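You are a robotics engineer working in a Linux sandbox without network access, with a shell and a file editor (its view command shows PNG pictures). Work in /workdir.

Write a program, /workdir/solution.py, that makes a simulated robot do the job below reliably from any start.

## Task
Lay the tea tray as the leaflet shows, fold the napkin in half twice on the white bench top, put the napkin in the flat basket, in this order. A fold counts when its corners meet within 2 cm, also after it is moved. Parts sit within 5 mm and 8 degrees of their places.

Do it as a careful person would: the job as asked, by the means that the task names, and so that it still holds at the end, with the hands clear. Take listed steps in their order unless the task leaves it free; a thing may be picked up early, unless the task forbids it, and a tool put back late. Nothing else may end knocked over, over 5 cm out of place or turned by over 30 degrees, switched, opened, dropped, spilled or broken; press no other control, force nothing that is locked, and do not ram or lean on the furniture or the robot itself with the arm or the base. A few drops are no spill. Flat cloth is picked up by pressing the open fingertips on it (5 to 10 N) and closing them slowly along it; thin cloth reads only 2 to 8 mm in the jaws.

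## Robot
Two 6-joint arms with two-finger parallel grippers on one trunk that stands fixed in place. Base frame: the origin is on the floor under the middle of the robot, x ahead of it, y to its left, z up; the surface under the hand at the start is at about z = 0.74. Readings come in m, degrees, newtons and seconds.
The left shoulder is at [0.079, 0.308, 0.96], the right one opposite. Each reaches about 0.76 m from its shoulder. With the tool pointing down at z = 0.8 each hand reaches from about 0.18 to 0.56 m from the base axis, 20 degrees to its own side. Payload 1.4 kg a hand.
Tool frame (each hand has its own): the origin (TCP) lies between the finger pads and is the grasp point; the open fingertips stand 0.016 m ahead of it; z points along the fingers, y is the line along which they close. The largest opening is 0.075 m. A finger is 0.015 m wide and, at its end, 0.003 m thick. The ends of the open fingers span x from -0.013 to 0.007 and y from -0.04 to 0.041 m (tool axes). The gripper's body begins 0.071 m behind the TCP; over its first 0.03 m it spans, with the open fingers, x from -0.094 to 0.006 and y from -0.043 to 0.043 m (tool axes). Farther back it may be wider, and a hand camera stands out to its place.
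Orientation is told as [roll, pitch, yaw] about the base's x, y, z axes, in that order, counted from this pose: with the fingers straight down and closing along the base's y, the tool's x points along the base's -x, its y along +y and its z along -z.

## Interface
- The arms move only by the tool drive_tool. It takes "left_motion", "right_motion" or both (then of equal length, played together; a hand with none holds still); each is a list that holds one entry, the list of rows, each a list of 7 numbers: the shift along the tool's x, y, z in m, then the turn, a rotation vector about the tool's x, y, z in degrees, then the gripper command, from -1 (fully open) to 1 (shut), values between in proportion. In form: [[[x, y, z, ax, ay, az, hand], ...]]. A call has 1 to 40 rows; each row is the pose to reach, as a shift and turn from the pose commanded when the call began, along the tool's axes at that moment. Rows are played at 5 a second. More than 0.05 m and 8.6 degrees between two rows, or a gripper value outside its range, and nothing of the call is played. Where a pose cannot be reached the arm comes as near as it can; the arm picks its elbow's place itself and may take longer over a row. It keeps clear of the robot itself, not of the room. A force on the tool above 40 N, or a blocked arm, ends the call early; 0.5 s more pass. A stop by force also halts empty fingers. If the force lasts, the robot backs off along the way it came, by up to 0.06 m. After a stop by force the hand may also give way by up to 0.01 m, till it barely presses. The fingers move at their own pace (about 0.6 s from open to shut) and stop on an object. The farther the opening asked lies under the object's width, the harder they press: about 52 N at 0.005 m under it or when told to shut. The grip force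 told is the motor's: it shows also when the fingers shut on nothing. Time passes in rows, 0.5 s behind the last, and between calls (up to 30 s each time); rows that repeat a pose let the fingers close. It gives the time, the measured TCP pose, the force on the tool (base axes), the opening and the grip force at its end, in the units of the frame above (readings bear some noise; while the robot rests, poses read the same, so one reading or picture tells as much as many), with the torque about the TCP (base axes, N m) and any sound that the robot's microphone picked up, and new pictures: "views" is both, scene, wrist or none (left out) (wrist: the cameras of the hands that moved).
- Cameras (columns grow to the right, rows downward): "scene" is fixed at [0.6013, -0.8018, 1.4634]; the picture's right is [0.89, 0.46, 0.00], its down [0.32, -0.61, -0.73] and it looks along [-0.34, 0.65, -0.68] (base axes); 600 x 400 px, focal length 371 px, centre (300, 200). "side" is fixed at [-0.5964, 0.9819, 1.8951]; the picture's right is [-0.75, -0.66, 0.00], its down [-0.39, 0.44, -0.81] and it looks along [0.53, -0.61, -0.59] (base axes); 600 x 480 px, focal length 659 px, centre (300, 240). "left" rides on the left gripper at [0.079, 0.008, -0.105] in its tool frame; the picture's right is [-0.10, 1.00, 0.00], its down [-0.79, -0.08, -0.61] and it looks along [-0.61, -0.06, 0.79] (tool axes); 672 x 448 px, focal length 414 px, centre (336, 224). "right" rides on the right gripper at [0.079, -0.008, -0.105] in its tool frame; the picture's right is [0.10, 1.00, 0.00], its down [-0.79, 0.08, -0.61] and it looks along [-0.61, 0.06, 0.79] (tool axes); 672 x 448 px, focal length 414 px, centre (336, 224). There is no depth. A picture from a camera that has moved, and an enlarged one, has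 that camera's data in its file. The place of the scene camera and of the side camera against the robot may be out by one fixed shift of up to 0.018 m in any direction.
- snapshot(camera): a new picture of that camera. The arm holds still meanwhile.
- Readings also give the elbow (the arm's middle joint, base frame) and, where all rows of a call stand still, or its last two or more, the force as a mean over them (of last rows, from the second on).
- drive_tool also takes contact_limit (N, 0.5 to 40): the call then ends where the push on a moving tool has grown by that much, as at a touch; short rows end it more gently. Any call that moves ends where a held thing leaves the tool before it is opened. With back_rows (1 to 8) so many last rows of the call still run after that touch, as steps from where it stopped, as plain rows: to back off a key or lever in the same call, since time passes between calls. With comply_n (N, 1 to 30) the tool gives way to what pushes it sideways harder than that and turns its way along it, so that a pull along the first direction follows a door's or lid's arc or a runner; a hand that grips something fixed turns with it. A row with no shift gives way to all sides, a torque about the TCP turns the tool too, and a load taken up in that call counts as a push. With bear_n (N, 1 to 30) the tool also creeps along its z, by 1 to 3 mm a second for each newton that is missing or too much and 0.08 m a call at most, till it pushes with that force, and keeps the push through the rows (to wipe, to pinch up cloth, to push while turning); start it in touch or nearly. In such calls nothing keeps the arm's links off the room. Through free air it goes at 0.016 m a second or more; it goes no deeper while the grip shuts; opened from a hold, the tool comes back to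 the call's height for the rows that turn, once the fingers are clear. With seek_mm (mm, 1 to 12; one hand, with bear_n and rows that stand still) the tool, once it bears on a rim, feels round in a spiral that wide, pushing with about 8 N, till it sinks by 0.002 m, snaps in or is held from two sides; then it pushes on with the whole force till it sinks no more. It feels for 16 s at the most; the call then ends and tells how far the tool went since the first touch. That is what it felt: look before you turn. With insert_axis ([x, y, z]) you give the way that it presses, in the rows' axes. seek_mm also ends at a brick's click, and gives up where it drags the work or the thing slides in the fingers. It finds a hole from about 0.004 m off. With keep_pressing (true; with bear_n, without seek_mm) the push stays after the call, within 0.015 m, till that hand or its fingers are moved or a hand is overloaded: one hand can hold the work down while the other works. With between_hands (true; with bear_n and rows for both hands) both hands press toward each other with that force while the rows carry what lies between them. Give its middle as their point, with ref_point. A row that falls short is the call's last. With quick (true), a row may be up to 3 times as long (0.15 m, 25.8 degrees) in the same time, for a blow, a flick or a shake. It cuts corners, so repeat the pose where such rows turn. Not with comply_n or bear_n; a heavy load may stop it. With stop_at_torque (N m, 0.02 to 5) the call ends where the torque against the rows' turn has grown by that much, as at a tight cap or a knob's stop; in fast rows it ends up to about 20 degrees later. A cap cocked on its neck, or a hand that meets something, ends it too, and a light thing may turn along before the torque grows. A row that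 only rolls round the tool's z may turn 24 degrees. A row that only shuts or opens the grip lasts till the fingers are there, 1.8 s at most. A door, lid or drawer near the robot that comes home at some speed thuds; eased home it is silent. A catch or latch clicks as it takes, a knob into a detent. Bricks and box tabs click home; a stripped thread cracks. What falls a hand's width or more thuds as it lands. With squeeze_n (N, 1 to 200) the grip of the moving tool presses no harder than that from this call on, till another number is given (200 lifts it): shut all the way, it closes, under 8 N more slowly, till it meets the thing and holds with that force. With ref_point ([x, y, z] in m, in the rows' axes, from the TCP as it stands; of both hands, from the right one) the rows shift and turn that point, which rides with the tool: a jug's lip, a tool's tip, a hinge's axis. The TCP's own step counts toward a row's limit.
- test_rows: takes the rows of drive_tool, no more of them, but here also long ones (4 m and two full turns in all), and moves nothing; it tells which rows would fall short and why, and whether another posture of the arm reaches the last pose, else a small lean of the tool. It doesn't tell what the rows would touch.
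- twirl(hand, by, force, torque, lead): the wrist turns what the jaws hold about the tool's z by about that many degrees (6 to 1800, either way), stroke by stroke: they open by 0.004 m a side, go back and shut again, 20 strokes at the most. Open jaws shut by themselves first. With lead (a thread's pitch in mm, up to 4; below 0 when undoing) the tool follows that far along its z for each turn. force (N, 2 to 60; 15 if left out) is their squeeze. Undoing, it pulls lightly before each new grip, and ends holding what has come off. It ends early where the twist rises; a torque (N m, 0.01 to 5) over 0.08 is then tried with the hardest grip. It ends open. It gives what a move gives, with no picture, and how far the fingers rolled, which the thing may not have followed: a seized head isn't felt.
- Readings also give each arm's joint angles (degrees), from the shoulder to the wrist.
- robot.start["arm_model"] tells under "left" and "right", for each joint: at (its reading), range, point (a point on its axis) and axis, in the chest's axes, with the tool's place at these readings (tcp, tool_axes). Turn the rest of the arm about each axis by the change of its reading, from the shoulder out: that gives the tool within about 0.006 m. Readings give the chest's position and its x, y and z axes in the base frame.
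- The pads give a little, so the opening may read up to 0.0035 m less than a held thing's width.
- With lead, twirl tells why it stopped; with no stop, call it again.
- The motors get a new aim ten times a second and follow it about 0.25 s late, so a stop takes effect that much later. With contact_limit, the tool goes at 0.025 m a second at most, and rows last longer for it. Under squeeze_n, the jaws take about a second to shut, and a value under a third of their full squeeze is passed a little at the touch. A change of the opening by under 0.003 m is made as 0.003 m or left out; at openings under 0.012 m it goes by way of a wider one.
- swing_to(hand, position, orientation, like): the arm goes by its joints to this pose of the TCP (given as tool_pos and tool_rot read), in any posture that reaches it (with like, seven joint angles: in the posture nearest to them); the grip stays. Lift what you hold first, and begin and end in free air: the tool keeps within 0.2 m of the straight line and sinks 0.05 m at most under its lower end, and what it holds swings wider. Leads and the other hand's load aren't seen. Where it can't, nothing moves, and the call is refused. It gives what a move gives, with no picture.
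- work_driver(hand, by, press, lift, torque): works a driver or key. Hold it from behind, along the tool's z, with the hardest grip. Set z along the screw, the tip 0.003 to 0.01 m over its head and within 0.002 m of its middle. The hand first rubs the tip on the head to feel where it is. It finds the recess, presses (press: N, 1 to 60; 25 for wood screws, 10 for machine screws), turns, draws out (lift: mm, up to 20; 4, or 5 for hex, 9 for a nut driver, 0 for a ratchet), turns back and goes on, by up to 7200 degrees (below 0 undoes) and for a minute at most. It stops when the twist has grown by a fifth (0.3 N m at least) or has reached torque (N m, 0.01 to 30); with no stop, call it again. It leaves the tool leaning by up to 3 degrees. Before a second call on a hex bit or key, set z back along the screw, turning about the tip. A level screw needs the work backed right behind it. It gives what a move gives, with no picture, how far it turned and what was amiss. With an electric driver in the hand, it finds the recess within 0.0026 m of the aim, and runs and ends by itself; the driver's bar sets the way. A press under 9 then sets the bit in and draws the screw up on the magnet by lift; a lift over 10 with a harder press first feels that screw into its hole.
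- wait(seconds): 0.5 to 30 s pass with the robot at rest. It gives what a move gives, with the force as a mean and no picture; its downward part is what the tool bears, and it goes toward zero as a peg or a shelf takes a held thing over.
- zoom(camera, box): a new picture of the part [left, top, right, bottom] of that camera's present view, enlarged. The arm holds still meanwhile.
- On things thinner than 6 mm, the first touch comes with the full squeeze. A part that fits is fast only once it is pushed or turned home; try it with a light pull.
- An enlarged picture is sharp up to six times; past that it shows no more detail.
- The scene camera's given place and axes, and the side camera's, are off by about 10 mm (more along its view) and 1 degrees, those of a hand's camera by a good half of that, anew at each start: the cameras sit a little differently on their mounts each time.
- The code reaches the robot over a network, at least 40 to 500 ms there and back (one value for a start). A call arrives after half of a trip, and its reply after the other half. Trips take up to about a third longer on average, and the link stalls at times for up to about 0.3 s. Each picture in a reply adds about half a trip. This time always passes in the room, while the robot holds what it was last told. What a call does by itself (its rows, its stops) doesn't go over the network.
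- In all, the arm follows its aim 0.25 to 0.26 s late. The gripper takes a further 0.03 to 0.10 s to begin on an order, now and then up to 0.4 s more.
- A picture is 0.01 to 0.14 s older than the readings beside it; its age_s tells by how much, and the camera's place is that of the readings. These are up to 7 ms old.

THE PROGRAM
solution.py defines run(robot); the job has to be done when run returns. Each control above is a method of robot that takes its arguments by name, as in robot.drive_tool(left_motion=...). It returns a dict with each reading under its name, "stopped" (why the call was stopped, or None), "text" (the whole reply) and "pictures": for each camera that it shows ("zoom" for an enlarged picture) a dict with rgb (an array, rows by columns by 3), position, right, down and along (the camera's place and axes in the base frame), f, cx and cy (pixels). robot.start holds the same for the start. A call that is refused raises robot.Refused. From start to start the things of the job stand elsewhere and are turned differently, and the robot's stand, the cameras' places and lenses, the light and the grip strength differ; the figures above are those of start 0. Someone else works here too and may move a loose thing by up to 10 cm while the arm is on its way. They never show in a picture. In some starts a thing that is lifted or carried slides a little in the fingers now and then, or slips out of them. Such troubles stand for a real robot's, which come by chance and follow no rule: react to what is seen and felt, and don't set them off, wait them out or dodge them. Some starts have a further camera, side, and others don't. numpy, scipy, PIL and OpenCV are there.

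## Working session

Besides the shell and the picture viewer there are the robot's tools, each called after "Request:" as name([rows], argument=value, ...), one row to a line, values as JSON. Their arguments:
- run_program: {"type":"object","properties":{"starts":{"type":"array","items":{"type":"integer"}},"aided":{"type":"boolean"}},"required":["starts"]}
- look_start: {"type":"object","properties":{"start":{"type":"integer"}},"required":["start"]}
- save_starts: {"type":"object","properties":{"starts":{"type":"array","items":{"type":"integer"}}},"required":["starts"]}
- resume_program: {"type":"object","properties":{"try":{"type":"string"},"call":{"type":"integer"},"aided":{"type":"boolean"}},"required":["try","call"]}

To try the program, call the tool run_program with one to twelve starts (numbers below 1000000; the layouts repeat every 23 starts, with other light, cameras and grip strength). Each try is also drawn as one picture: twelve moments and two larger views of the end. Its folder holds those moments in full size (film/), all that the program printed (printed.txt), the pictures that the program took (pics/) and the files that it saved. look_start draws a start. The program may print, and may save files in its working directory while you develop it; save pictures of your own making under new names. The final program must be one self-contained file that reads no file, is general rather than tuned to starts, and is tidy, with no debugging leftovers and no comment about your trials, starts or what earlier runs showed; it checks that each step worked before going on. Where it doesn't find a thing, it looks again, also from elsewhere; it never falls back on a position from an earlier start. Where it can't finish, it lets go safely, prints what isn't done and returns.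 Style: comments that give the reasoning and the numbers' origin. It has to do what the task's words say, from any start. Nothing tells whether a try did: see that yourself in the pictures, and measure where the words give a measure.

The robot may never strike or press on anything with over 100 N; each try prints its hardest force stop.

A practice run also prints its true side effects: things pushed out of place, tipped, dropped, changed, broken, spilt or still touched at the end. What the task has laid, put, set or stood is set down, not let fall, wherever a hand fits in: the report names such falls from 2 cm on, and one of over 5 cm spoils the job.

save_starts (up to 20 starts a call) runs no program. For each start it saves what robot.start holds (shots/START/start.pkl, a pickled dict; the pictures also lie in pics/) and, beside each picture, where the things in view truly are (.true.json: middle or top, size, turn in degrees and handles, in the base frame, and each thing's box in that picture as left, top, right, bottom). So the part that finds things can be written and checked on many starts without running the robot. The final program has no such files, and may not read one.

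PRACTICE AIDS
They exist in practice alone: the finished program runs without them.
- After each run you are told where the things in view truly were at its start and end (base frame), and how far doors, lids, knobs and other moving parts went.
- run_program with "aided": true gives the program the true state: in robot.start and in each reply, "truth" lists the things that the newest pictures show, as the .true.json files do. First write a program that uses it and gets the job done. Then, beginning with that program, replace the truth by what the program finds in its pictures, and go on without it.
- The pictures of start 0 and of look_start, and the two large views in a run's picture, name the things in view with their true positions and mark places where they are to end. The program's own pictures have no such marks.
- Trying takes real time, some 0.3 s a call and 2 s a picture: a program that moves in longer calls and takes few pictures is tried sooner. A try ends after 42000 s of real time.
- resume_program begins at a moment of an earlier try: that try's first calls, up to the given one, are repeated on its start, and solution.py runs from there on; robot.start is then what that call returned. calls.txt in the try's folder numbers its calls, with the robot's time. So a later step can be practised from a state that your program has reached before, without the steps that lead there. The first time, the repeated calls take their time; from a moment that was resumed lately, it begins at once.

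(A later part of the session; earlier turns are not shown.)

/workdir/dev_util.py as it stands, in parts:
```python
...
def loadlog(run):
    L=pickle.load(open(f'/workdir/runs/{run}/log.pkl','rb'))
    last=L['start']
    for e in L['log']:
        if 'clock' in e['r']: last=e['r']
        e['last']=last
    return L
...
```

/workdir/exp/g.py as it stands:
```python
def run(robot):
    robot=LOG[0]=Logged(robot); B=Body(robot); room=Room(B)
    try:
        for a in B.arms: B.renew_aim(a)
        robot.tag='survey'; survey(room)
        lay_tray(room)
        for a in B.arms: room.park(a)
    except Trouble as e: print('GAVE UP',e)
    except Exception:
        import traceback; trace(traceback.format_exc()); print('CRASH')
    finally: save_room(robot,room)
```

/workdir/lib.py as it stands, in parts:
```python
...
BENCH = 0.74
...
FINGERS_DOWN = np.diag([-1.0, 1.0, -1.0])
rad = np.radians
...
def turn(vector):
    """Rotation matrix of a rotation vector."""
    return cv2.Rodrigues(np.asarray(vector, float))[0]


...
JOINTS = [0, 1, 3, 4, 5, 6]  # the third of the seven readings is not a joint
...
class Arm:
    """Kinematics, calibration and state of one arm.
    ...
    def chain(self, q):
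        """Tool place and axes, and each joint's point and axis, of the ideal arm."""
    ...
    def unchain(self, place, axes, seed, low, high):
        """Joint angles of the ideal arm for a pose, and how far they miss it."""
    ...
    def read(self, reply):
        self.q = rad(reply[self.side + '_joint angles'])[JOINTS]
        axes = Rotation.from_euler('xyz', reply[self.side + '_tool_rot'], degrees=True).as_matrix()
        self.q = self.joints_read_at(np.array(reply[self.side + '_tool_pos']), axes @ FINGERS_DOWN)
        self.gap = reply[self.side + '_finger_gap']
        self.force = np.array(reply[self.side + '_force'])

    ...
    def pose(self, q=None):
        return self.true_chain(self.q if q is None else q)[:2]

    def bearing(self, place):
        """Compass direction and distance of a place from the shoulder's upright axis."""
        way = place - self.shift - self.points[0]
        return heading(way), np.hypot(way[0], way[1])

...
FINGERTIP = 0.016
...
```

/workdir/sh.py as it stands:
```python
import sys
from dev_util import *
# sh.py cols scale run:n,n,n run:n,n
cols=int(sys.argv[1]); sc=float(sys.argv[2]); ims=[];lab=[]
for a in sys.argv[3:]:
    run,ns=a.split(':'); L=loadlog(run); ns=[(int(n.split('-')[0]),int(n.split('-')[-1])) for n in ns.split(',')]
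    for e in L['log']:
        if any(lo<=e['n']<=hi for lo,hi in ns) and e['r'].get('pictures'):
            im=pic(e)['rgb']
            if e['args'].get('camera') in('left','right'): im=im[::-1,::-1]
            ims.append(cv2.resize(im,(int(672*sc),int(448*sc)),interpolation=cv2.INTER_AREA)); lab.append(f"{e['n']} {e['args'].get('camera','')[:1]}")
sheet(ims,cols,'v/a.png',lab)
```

```bash
cd /workdir && ./build.sh exp/g.py >/dev/null; cat src/*.py exp/devlog.py exp/cals.py exp/nap.py exp/h.py > solution.py; cat > t33.py <<'EOF'
import sys
from dev_util import *
from lib import *
for s in sys.argv[2].split(','):
    L=loadlog(f'{sys.argv[1]}_start{s}'); arms={}
    for side in('left','right'):
        a=Arm(L['start'],side); a.offset,a.shift,a.mount,a.mount_axes=L['cal'][side]; arms[side]=a
    for i,e in enumerate(L['log']):
        if e['args'].get('squeeze_n')==200 and e['tag']=='f1':
            out=[]
            for side,a in arms.items():
                row=[]
                for k in (i-3,i-1,i):
                    r=L['log'][k]['last']; a.q=rad(r[side+'_joint angles'])[JOINTS]; a.read(r); p,R=a.pose()
                    roll=-np.degrees(np.arcsin(R[2,1]))*a.sign; pitch=np.degrees(np.arcsin(R[2,0]))
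                    row.append('%5.1f/%5.1f z%5.1f F%4.1f'%(roll,pitch,((p+FINGERTIP*R[:,2])[2]-BENCH)*1e3,a.force[2]))
                out.append(side[0]+' '+' | '.join(row)+' gap %.1f'%(L['log'][i+1]['last'][side+'_finger_gap']*1e3))
            print(s,*out,sep='\n   ')
            break
EOF
python3 t33.py 017 100,101,102,103,104,106,107,108,109,111,112,2
```

```text
100
   l   1.1/  0.1 z 12.9 F 1.4 |   1.2/ -0.0 z  0.1 F 5.5 |   1.3/  0.6 z  0.6 F 5.2 gap 1.8
   r   0.8/ -0.1 z 12.7 F-0.1 |   0.9/ -0.5 z -2.9 F 6.1 |   0.6/ -0.5 z -2.6 F 2.7 gap 0.0
101
   l  -0.1/  0.1 z 12.1 F 0.0 |   0.2/ -0.2 z  0.9 F 6.1 |   0.3/ -0.2 z  1.3 F 3.1 gap 0.0
   r   0.0/  0.2 z 12.1 F-0.8 |   0.0/ -0.0 z -4.0 F 7.4 |  -0.3/  0.3 z -3.6 F 5.6 gap 1.8
102
   l   2.0/  0.2 z 13.4 F 1.6 |   2.1/  0.2 z  2.2 F 5.1 |   2.2/  0.3 z  2.7 F 4.6 gap 2.1
   r   1.8/  0.4 z 13.0 F-1.2 |   2.0/ -0.1 z -2.0 F 6.3 |   1.9/  0.1 z -1.5 F 5.5 gap 0.0
103
   l   1.2/ -0.2 z 13.0 F 1.4 |   1.0/  0.4 z  0.4 F 7.0 |   1.4/  0.5 z  0.9 F 4.2 gap 2.3
   r   1.2/ -0.1 z 12.3 F-0.3 |   0.9/  0.1 z -3.7 F 7.2 |   0.1/  0.5 z -3.1 F 5.0 gap 1.6
104
   l   1.9/  0.1 z 12.4 F 1.3 |   2.3/ -0.2 z  1.2 F 4.6 |   2.5/  0.3 z  2.1 F 3.4 gap 0.0
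   r   1.9/ -0.6 z 14.1 F-1.6 |   1.8/ -0.6 z -1.9 F 5.5 |   1.3/ -0.8 z -1.1 F 6.3 gap 1.8
106
   l  -0.2/ -0.1 z 13.1 F 0.6 |   0.2/ -0.4 z  4.7 F 1.1 |  -0.3/ -0.1 z  4.9 F 4.6 gap 6.9
   r  -0.1/  0.1 z 12.9 F-1.0 |   0.2/ -0.1 z -4.6 F 7.1 |  -0.3/  0.4 z -4.3 F 4.8 gap 0.0
107
   l   1.6/  0.0 z 13.6 F 0.5 |   1.6/ -0.2 z  2.1 F 3.3 |   1.7/ -0.1 z  2.0 F 3.6 gap 0.0
   r   1.5/  0.0 z 13.2 F-0.8 |   1.5/ -0.1 z -2.5 F 4.7 |   2.0/ -0.1 z -1.4 F 2.8 gap 0.0
108
   l   3.0/ -0.1 z 13.4 F-0.3 |   3.1/ -0.3 z  0.7 F 7.2 |   3.1/  0.0 z  1.5 F 4.8 gap 3.5
   r   3.0/  0.1 z 12.3 F 1.2 |   3.0/ -0.1 z -0.7 F 9.7 |   2.8/  0.3 z -0.2 F 8.8 gap 5.1
109
   l   0.9/  0.0 z 12.3 F 0.9 |   1.1/ -0.2 z  1.5 F 4.5 |   0.8/  0.2 z  2.1 F 4.7 gap 1.9
   r   1.2/ -0.0 z 12.4 F-2.1 |   1.0/ -0.3 z -2.3 F 6.2 |   0.2/ -0.1 z -2.5 F 4.4 gap 0.0
111
   l   0.2/ -0.4 z 16.6 F-0.4 |   0.2/ -0.3 z  2.7 F 3.4 |   0.4/ -0.4 z  2.8 F 1.7 gap 1.7
   r  -0.1/  0.2 z 12.1 F-2.9 |   0.1/ -0.1 z -2.3 F 4.1 |   0.5/ -0.4 z -1.7 F 2.9 gap 0.0
112
   l   1.9/ -7.7 z  9.7 F-1.6 |   2.1/ -8.0 z  0.4 F 4.8 |   2.3/ -8.8 z  1.3 F 1.9 gap 2.1
   r   2.0/  0.2 z 11.8 F-0.3 |   2.1/ -0.3 z -2.7 F 3.5 |   2.2/ -0.5 z -2.5 F 4.4 gap 2.1
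2
   l   0.9/ -0.1 z 13.9 F-1.1 |   1.0/ -0.4 z  1.7 F 4.6 |   0.5/ -0.2 z  1.7 F 2.7 gap 0.0
   r   1.1/  0.0 z 13.0 F 1.5 |   1.2/  0.2 z -1.1 F 4.6 |   1.5/  0.2 z -0.4 F 3.2 gap 0.0
```

```bash
cd /workdir && for s in 103 108 112; do echo == $s; grep 'NAP\|size\|up\|shut\|spread' runs/017_start$s/trace.txt | cut -c1-150; done; python3 sh.py 4 0.66 017_start103:27-38 017_start112:27-38 017_start108:27-37
```

```text
== 103
2 NAP start c [0.384, -0.001, 0.74] top 0.742 open 1.0 x-pairs [303, -9] [304, -8] y-pairs [3, 303] [2, 302] max 432 [0.229,0.158,0.742]
22 shut l 0 [-0.5,22.5,0.4] 3.6 0.0023 r 0 [-0.8,17.7,0.1] 5.4 0.0016
25 up [0.0023, 0.0016]
27 NAP hanging c [0.298, 0.007, 0.862] top 0.927 open 0.34 x-pairs [98, -40] [98, -20] y-pairs [-30, 290] [-30, 270] max 335 [0.221,0.167,0.823]
28 NAP laid c [0.447, 0.004, 0.745] top 0.77 open 0.64 x-pairs [131, -10] [112, -2] y-pairs [-13, 303] [6, 295] max 329 [0.33,0.158,0.743]
30 NAP FOLD1 c [0.447, 0.004, 0.743] top 0.765 open 0.67 x-pairs [135, -11] [116, -3] y-pairs [-10, 303] [9, 295] max 330 [0.326,0.159,0.743]
40 size [0.21,0.308] [0.43,0.011,0.74]
50 shut l 0 [-0.5,1.5,0.4] 2.0 0.002
52 up [0.002]
54 NAP hanging c [0.437, 0.106, 0.815] top 0.916 open 0.2 x-pairs [95, -19] [51, -124] y-pairs [5, 11] [49, 116] max 142 [0.376,0.137,0.741]
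57 NAP FOLD2 c [0.44, 0.013, 0.756] top 0.797 open 0.31 x-pairs [110, 20] [64, -92] y-pairs [2, 16] [48, 128] max 136 [0.364,0.092,0.742]
63 size [0.222,0.164] [0.431,0.027,0.74]
75 shut r 0 [1.1,24.3,1.3] 1.8 0.0016
77 up [0.0016]
79 NAP hanging c [0.287, -0.16, 0.838] top 0.947 open 0.17 x-pairs [32, 34] [174, -10] y-pairs [34, -39] [-108, 5] max 174 [0.248,-0.192,0.797]
82 NAP BASKET c [0.294, -0.242, 0.76] top 0.8 open 0.34 x-pairs [34, 33] [167, -27] y-pairs [9, -65] [-124, -5] max 169 [0.239,-0.21,0.757]
== 108
2 NAP start c [0.384, -0.051, 0.74] top 0.742 open 1.0 x-pairs [303, -9] [304, -8] y-pairs [3, 303] [2, 302] max 432 [0.229,0.108,0.742]
22 shut l 0 [-0.4,15.4,0.9] 5.6 0.0035 r 0 [1.2,12.1,0.4] 7.4 0.0051
25 up [0.0012, 0.0011]
27 NAP hanging c [0.336, -0.128, 0.835] top 0.916 open 0.33 x-pairs [68, 92] [62, 107] y-pairs [-219, 201] [-213, 186] max 329 [0.19,-0.073,0.774]
28 NAP laid c [0.424, -0.031, 0.747] top 0.767 open 0.51 x-pairs [60, 66] [29, 58] y-pairs [-206, 218] [-175, 226] max 319 [0.259,0.019,0.743]
30 NAP FOLD1 c [0.423, -0.032, 0.747] top 0.767 open 0.51 x-pairs [60, 66] [27, 57] y-pairs [-205, 218] [-172, 227] max 318 [0.259,0.019,0.743]
35 size [0.18,0.304] [0.424,-0.023,0.74]
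48 shut l 8 [-6.2,11.,1.] 2.4 0.0016 r 0 [1.,21.1,-0.] 0.4 0.0
51 up [0.0016, 0.0]
== 112
2 NAP start c [0.457, -0.143, 0.74] top 0.742 open 1.0 x-pairs [304, 4] [302, 4] y-pairs [-11, 301] [-9, 301] max 431 [0.295,0.008,0.742]
22 shut l 8 [-2.6,22.,0.7] 2.2 0.0021 r 0 [2.9,20.7,0.3] 3.5 0.0021
25 up [0.0021, 0.0019]
27 NAP hanging c [0.284, -0.14, 0.857] top 0.931 open 0.36 x-pairs [87, -9] [113, 8] y-pairs [-43, 293] [-69, 276] max 325 [0.212,0.009,0.822]
28 NAP laid c [0.428, -0.136, 0.75] top 0.774 open 0.48 x-pairs [76, -21] [130, -4] y-pairs [15, 299] [-39, 282] max 324 [0.35,0.023,0.756]
30 spread [(np.float64(0.8), np.float64(0.7444)), (np.float64(-2.2), np.float64(0.7395))]
32 NAP FOLD1 c [0.433, -0.13, 0.749] top 0.771 open 0.51 x-pairs [84, -12] [135, 0] y-pairs [12, 293] [-39, 281] max 318 [0.347,0.023,0.756]
37 size [0.177,0.285] [0.424,-0.134,0.74]
48 shut r 0 [0.7,0.3,1.3] 6.2 0.0027
50 up [0.0027]
52 NAP hanging c [0.453, -0.018, 0.864] top 0.945 open 0.19 x-pairs [66, 40] [58, 22] y-pairs [-64, 31] [-56, 49] max 124 [0.376,-0.024,0.768]
55 NAP FOLD2 c [0.434, -0.167, 0.754] top 0.802 open 0.25 x-pairs [25, 0] [72, 56] y-pairs [-46, 102] [-93, 46] max 126 [0.377,-0.078,0.741]
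57 size [0.153,0.163] [0.435,-0.149,0.74]
68 shut r 0 [3.9,23.8,0.8] 4.1 0.0042
70 up [0.0042]
72 NAP hanging c [0.32, -0.313, 0.899] top 0.967 open 0.13 x-pairs [-40, -57] [79, 42] y-pairs [6, 97] [-113, -2] max 118 [0.306,-0.261,0.792]
75 NAP BASKET c [0.318, -0.463, 0.783] top 0.843 open 0.22 x-pairs [-31, -39] [87, 45] y-pairs [-8, 158] [-126, 74] max 159 [0.293,-0.348,0.771]
```

View /workdir/v/a.png

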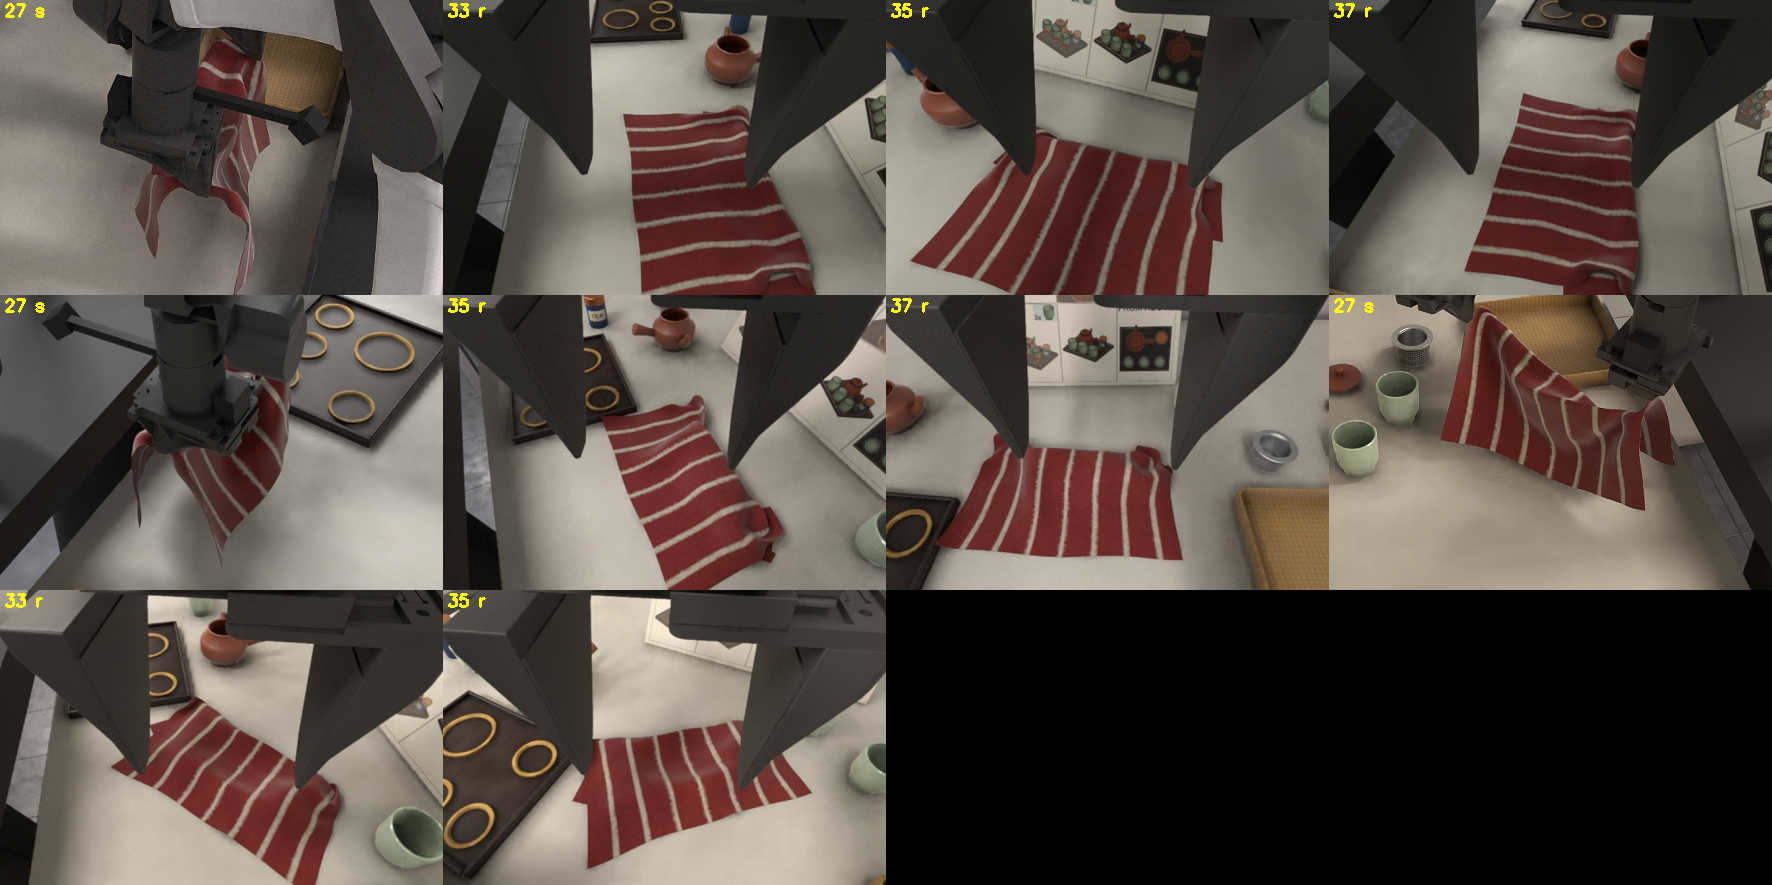

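```bash
cd /workdir && python3 sh.py 4 0.66 017_start112:49-58,69-80 017_start103:51-56,76-80
```

```text
(no output)
```

View /workdir/v/a.png

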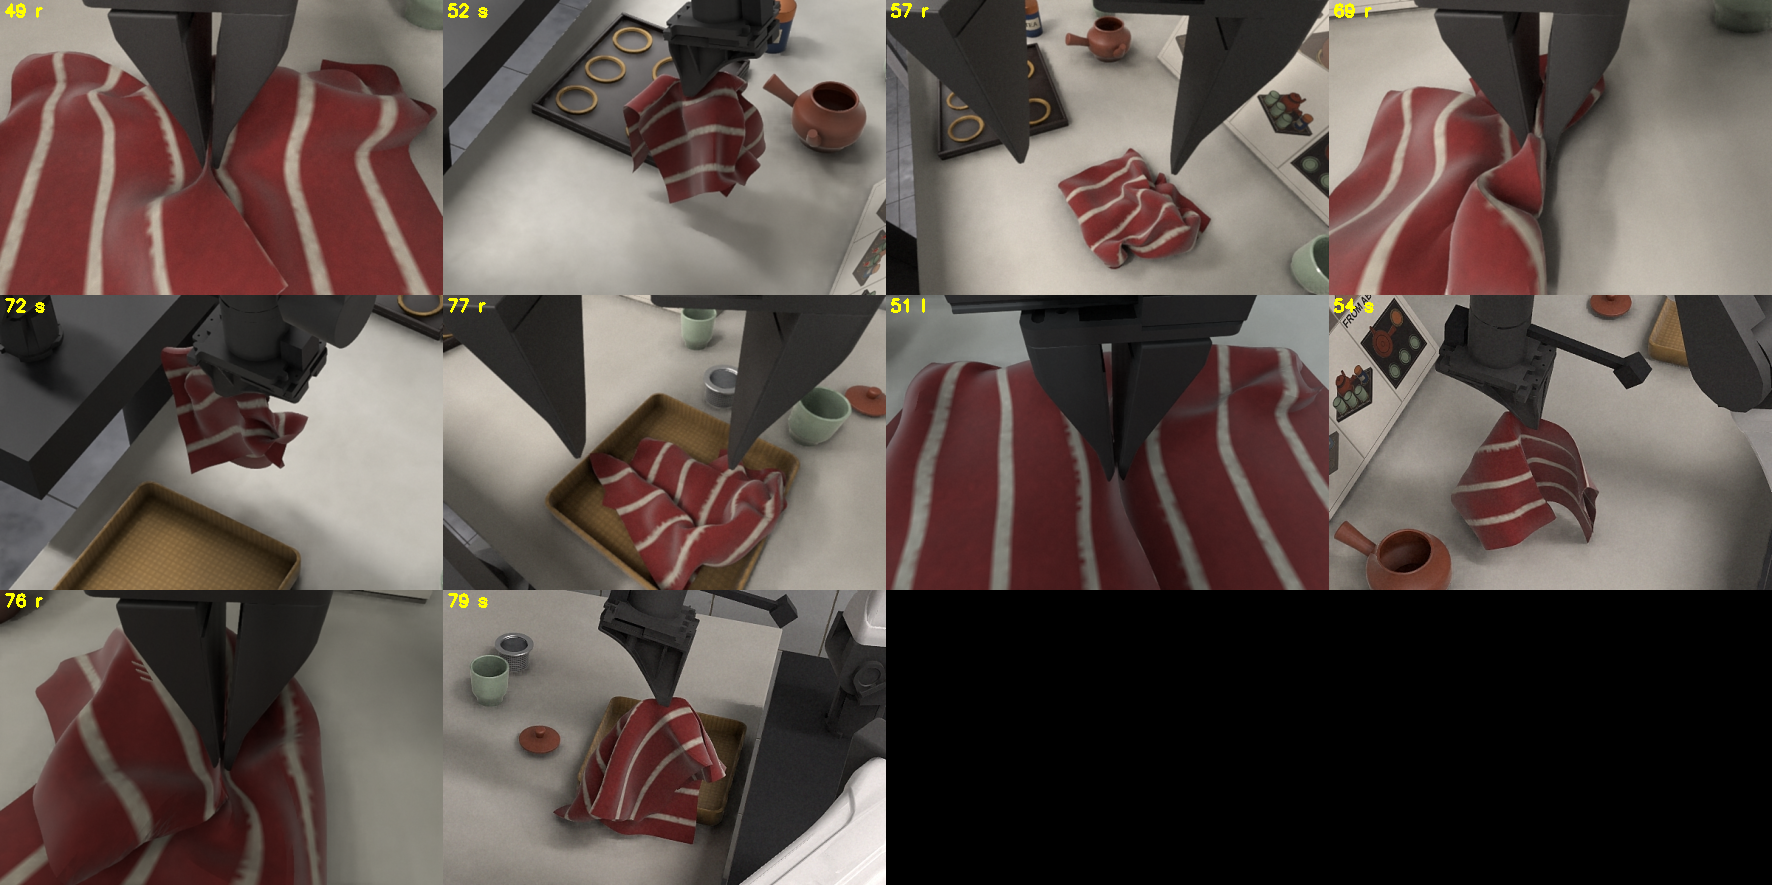

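```bash
cd /workdir && cat > t34.py <<'EOF'
import sys
from dev_util import *
from lib import *
X=[];Y=[]
for s in '100,101,102,103,104,106,107,108,109,111,112,2'.split(','):
    L=loadlog(f'017_start{s}')
    for side in('left','right'):
        a=Arm(L['start'],side); aim=None
        for e in L['log']:
            r=e['r']
            if e['call']=='swing_to' and e['args']['hand']==side:
                aim=(np.array(e['args']['position']),Rotation.from_euler('xyz',e['args']['orientation'],degrees=True).as_matrix()@FINGERS_DOWN)
            if e['call']=='drive_tool' and side+'_motion' in e['args'] and aim:
                if r['stopped'] or 'out of reach' in r['text']: break
                row=np.array(e['args'][side+'_motion'][0][-1]); aim=(aim[0]+aim[1]@row[:3],aim[1]@turn(rad(row[3:6])))
                a.read(r); qc=a.unchain(*aim,a.q,a.low-.1,a.high+.1)[0]; p,R,pts,d=a.chain(a.q)
                J=np.vstack([np.cross(d,p-pts).T,d.T]); tau=-J.T@np.r_[a.force,r[side+'_wrist_torque']]
                X.append(qc-a.q); Y.append(tau)
X=np.array(X);Y=np.array(Y); print(len(X))
for j in range(6):
    k,b=np.polyfit(X[:,j],Y[:,j],1); print(j,'K %.1f b %.2f'%(k,b),'resid %.3f'%np.std(Y[:,j]-k*X[:,j]-b),'std',Y[:,j].std().round(3),np.degrees(X[:,j]).std().round(2))
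EOF
python3 t34.py
```

```text
431
0 K 34.6 b -0.03 resid 0.254 std 0.303 0.27
1 K 24.9 b -0.11 resid 0.916 std 1.004 0.94
2 K 77.8 b -0.27 resid 1.033 std 1.349 0.64
3 K -2.0 b -0.52 resid 1.009 std 1.009 0.69
4 K 6.0 b 0.00 resid 0.124 std 0.128 0.32
5 K 7.0 b 0.03 resid 0.109 std 0.12 0.42
```

```bash
cd /workdir && cat >> t34.py <<'EOF'
EOF
python3 - <<'EOF'
import re
s=open('/workdir/t34.py').read()
s=s.replace("X.append(qc-a.q); Y.append(tau)","X.append(qc-a.q); Y.append(np.c_[-J[:3].T@a.force,-J[3:].T@np.array(r[side+'_wrist_torque']),np.ones(6)]); Z.append((p[2],a.force[2],(aim[0]-p)[2],e['tag'],a.bearing(p)[1]))").replace("X=[];","Z=[];X=[];")
s=s[:s.index("for j in range(6)")]+"""
for j in range(6):
    c=np.linalg.lstsq(Y[:,j],X[:,j],rcond=None)[0]; print(j,np.degrees(c).round(2),'resid deg %.2f of %.2f'%(np.degrees(np.std(X[:,j]-Y[:,j]@c)),np.degrees(X[:,j].std())),np.degrees(np.percentile(X[:,j],[2,98])).round(2))
print(np.array([(z[1],z[2]*1e3,z[4]) for z in Z if z[1]>4]).round(2)[::4].tolist())
"""
open('/workdir/t34.py','w').write(s)
EOF
python3 t34.py
```

```text
431
0 [0.48 0.09 0.06] resid deg 0.23 of 0.27 [-0.47  0.58]
1 [0.4  1.42 0.42] resid deg 0.86 of 0.94 [-1.26  2.05]
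2 [ 0.29 -0.55 -0.  ] resid deg 0.49 of 0.64 [-1.44  0.95]
3 [ 0.06  5.55 -0.25] resid deg 0.64 of 0.69 [-1.85  1.01]
4 [0.57 3.69 0.02] resid deg 0.26 of 0.32 [-0.64  0.53]
5 [0.16 6.61 0.04] resid deg 0.26 of 0.42 [-0.63  0.78]
[[5.9, -12.48, 0.36], [4.2, -8.2, 0.36], [4.1, -11.64, 0.46], [6.0, -9.02, 0.32], [4.9, -8.59, 0.35], [6.8, -13.08, 0.36], [5.7, -9.96, 0.36], [5.2, -9.3, 0.48], [5.5, -8.57, 0.31], [4.6, -9.99, 0.39], [4.8, -7.59, 0.33], [5.8, -13.9, 0.38], [5.4, -19.58, 0.51], [8.8, -13.73, 0.34], [4.5, -13.62, 0.45], [4.4, -7.76, 0.32], [4.8, -15.81, 0.49], [6.2, -14.81, 0.4], [5.6, -13.25, 0.4]]
```

```bash
cd /workdir && cat src/50_room.py
```

```text
# ---------------------------------------------------------------- keeping clear

def finger_balls():
    """Balls (x, y, z, radius) that fill one finger, in the tool frame with y from its inner face."""
    balls = []
    for z in (0.014, 0.008, 0.001, -0.008, -0.019, -0.032, -0.047, -0.062):
        radius = np.interp(z, [-0.07, -0.051, -0.013, 0.016], [0.026, 0.021, 0.007, 0.003]) / 2
        far = np.interp(z, [-0.065, -0.033, 0.001, 0.016], [-0.09, -0.048, -0.018, -0.0054])
        count = int((0.006 - far) / max(2.5 * radius, 0.008)) + 1
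        balls += [(x, radius, z, radius) for x in np.linspace(far + radius, 0.006 - radius, count)]
    return np.array(balls)


FINGER_BALLS = finger_balls()
# The gripper's body, the wrist behind it (0.044 off the TCP) and the camera's rod, with some room to spare.
HAND_BALLS = np.array([(x, y, -0.09, 0.022) for x in (-0.076, -0.044, -0.012) for y in (-0.028, 0, 0.028)]
                      + [(-0.044, 0, z, 0.04) for z in (-0.125, -0.16, -0.2)]
                      + [(x, 0, -0.116, 0.012) for x in (0.005, 0.025, 0.045, 0.065)])
# The slab that carries the shoulders, as the robot's own reach test bounds it.
SLAB_FRONT, SLAB_TOP, SLAB_HALF = 0.15, 0.85, 0.52
# From the camera toward the middle of what the fingers leave free of its picture (tool axes).
SIGHT_LINE = np.array([-0.454, 0.0, 0.891])
RISES = (0, 0.008, 0.016, 0.028, 0.042, 0.06, 0.085, 0.12, 0.16)


def arm_balls(arm, q, gap):
    """Balls that fill the arm from its elbow on: (centres, radii), the fingers' first."""
    place, axes, joints = arm.true_chain(q)
    finger = FINGER_BALLS + [0, gap / 2, 0, 0]
    camera = np.r_[arm.mount - 0.009 * arm.mount_axes[:, 2], 0.017]
    hand = np.vstack([finger, finger * [1, -1, 1, 1], HAND_BALLS, camera])
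    motor = joints[5] + 0.065 * unit(np.cross(np.cross(axes[:, 2], joints[4] - joints[5]), axes[:, 2])) + 0.03 * -axes[:, 2]
    links = np.vstack([motor, np.linspace(joints[3], joints[2], 6), np.linspace(joints[2], joints[1], 6)[1:4]])
    return np.vstack([place + hand[:, :3] @ axes.T, links]), np.r_[hand[:, 3], np.full(len(links), 0.045)]


def rim_points(landmark, half, top):
    """Points along the top of a landmark's rectangular rim."""
    t = np.linspace(-1, 1, 60)
    square = np.vstack([np.c_[t, 0 * t + side][:, ::way] for side in (-1, 1) for way in (-1, 1)])
    return np.c_[landmark.place[:2] + square * half @ landmark.axes[:2, :2].T, np.full(len(square), top)]


class Room:
    """What is known to stand on the bench, and the ways round it."""

    def __init__(self, body):
        self.body, self.parts = body, []
        self.tray = self.basket = None
        self.leaflet = Leaflet([0.63, 0.0, BENCH], 0.0, 1.0)
        self.unknown = 0.08        # up to this height anything may stand, till the parts are found
        self.label_known = False   # whether the tin's turn has been read off an edge of its label

    def others(self, part):
        return [other for other in self.parts if other is not part]

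    def note_label(self, tin, view, others=()):
        self.label_known |= read_label(tin, view, others, guess=not self.label_known)

    def gauge(self, arm, near=(), alone=False):
        """A function that tells the least distance of the arm (posture, opening) from everything.

        The parts in `near` are being worked on and may come 8 mm closer. `alone` leaves the other arm out.
        """
        things = [part.at(part.kind.shape.skin) for part in self.parts if part not in near and part is not arm.load]
        things += [rim_points(thing, half, top) for thing, half, top
                   in ((self.tray, TRAY_HALF, TRAY_RIM), (self.basket, BASKET_HALF, BASKET_RIM)) if thing]
        trees = [(cKDTree(np.vstack(points)), allowance) for points, allowance
                 in ((things, 0.0), ([part.at(part.kind.shape.skin) for part in near], 0.008)) if points]
        other = self.body.other(arm)
        other_centres, other_radii = arm_balls(other, other.goal, other.jaws)
        fingers, ground = 2 * len(FINGER_BALLS), BENCH + self.unknown
        load = arm.load and arm.held[0] + arm.load.kind.shape.skin[::3] @ arm.held[1].T

        def clearance(q, gap):
            centres, radii = arm_balls(arm, q, gap)
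            distances = [] if alone else [(cdist(centres, other_centres) - radii[:, None] - other_radii).min() - 0.01]
            centres, radii = centres[:-3], radii[:-3]
            distances += [(centres[fingers:, 2] - radii[fingers:]).min() - ground, centres[:, 2].min() - ground + 0.012]
            if load is not None:
                place, axes = arm.pose(q)
                centres, radii = np.vstack([centres, place + load @ axes.T]), np.r_[radii, np.zeros(len(load))]
            for gaps in (from_trunk(centres), self.leaflet.distance(centres),
                         *(tree.query(centres, distance_upper_bound=0.1)[0] + more for tree, more in trees)):
                distances.append((gaps - radii).min())
            # The robot refuses to bring the camera near its trunk, and goes by its readings in that.
            place, axes = arm.chain(q)[:2]
            return min(*distances, from_trunk(place[None] + axes @ MOUNTS[arm.side][0])[0] - 0.018)
        return clearance

    def route(self, arm, goal, gap, near=()):
        """Postures from where the arm is to `goal` that keep clear, or None.

        A part may slip from the fingers, so it stays upright and as low as it can: each 25 mm
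        above its lower end counts as much as going the way once more.
        """
        clearance = self.gauge(arm, near)
        ends = [(arm.pose(q)[0], clearance(q, gap) - 0.002) for q in (arm.goal, goal)]

        def clear(q):
            # 15 mm all round, or what the two ends leave while the hand is near them.
            return q is not None and clearance(q, gap) > min(
                0.015, *(space + 0.1 * apart(arm.pose(q)[0], end) for end, space in ends))
        best, least = None, np.inf
        for bow in (0, 0.04, -0.04, 0.08, -0.08, 0.13, -0.13, 0.2, -0.2):
            stations = sweep(arm, arm.goal, goal, bow)
            places = np.array([place for place, _, _ in stations])
            steps = np.linalg.norm(np.gradient(places, axis=0), axis=1) + 1e-3
            rises, cost = [], steps.sum()
            for step, (place, axes, seed) in zip(steps, stations):
                if cost < least:
                    rises.append(next((rise for rise in RISES if clear(drawn_in(arm, place + rise * UP, axes, seed))), np.inf))
                    cost += step * rises[-1] / (0.025 if arm.load else 0.2)
            if cost < least:
                track = over_rises(arm, stations, rises, goal)
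                if track and all(map(clear, track)):
                    best, least = track, cost
        return best

    def follow(self, arm, track, step=0.04, gap=None, **options):
        """Move through postures in free air."""
        if not self.body.play({arm: paced(arm, track, step)}, None if gap is None else {arm: gap}, **options):
            self.body.renew_aim(arm)
            raise Trouble(f'the {arm.side} arm was stopped on its way')

    def go(self, arm, goal, gap=FULL_GAP, near=()):
        """Take the empty hand to a posture; False if there is no clear way."""
        track = self.route(arm, goal, max(gap, arm.jaws), near)
        if track:
            self.follow(arm, track, gap=gap)
        return bool(track)

    def park(self, arm):
        """Take the hand up and out to its own side."""
        goal = arm.solve(np.array([0.22, 0.55 * arm.sign, 1.02]), hand_axes(0.9 * arm.sign, 0.3))
        if abs(goal - arm.goal).max() > 0.2 and not self.go(arm, goal):
            raise Trouble(f'no way to take the {arm.side} arm aside')

    def peer(self, arm, spot, yaw, tilt, distance):
        """A picture of a spot, from as near to this direction (degrees) and distance as can be, or None."""
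        clearance = self.gauge(arm)
        options = product((0, 15, -15, 35, -35), (0, 8, -8, 16, 26, 36), (1, 0.88, 1.12, 0.76, 1.3))
        for swing, lean, share in sorted(options, key=lambda o: abs(o[0]) / 2 + abs(o[1]) + 60 * abs(o[2] - 1)):
            axes = hand_axes(rad(yaw + swing), rad(tilt + lean))
            goal = arm.solve(spot - axes @ (share * distance * SIGHT_LINE + arm.mount), axes)
            try:
                if goal is not None and goal[2] > EASY_ELBOW and clearance(goal, FULL_GAP) > 0.02 and self.go(arm, goal):
                    return self.body.look(arm)
            except Trouble:
                break
        return None


def from_trunk(points):
    """Distance of points from the slab and the two shoulder posts on it."""
    x, y, z = points.T
    beyond = np.maximum(np.c_[x - SLAB_FRONT, abs(y) - SLAB_HALF, z - SLAB_TOP], 0)
    return np.minimum(np.linalg.norm(beyond, axis=1), np.maximum(np.hypot(x - 0.06, abs(y) - 0.3) - 0.06, z - 1.02))


def drawn_in(arm, place, axes, seed):
    """The posture for a pose; where reach runs out, the hand draws back toward the shoulder. None if that fails."""
    there = arm.pose(seed)
    if np.allclose(there[0], place, atol=1e-4) and np.allclose(there[1], axes, atol=1e-3):
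        return seed
    back = -flat(arm.bearing(place)[0])
    postures = (arm.solve(place + by * back, axes, seed) for by in (0, 0.008, 0.02, 0.04, 0.07, 0.11))
    return next((q for q in postures if q is not None and q[2] > min(seed[2], EASY_ELBOW) - 0.03), None)


def lifted(arm, q, z):
    """Postures that raise the TCP to a height, as far as it will go."""
    (place, axes), track = arm.pose(q), [q]
    for height in np.linspace(place[2], z, int((z - place[2]) / 0.015) + 2)[1:] if z > place[2] + 0.002 else ():
        higher = drawn_in(arm, at_height(place, height), axes, track[-1])
        track += [] if higher is None else [higher]
    return track


def sweep(arm, start, end, bow):
    """Stations (place, axes, posture near it) on the joints' way, bowed aside in a half ellipse that deep."""
    p, far = arm.pose(start)[0], arm.pose(end)[0]
    aside = flat(heading(far - p) + np.pi / 2)
    count = int(max((np.linalg.norm(far - p) + 2 * abs(bow)) / 0.02, abs(end - start).max() / 0.12)) + 3
    stations = []
    for angle in np.linspace(0, np.pi, count):
        q = start + (end - start) * (angle / np.pi + (1 - np.cos(angle)) / 2) / 2
        place, axes = arm.pose(q)
        if arm.load:
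            place, axes = at_height(place, min(p[2], far[2])), turn(np.cross(axes @ arm.held[1][:, 2], UP)) @ axes
        stations.append((place + bow * np.sin(angle) * aside, axes, q))
    return stations


def over_rises(arm, stations, rises, goal):
    """A track, in steps of 0.06 rad at most, that passes each station and its neighbours that high up, or None."""
    index = np.arange(len(rises))
    heights = np.array([place[2] for place, _, _ in stations]) + rises
    heights[[0, -1]] = np.maximum(heights[[0, -1]], [arm.pose(q)[0][2] for q in (arm.goal, goal)])
    if arm.load or max(rises) > 0:
        heights = (heights - 0.025 * np.maximum(abs(index - index[:, None]) - 1, 0)).max(axis=1)
    corners = [drawn_in(arm, at_height(place, z), axes, seed) for (place, axes, seed), z in zip(stations, heights)]
    if any(q is None for q in corners):
        return None
    return filled(lifted(arm, arm.goal, heights[0]) + corners[1:-1] + lifted(arm, goal, heights[-1])[::-1], 0.06)
```

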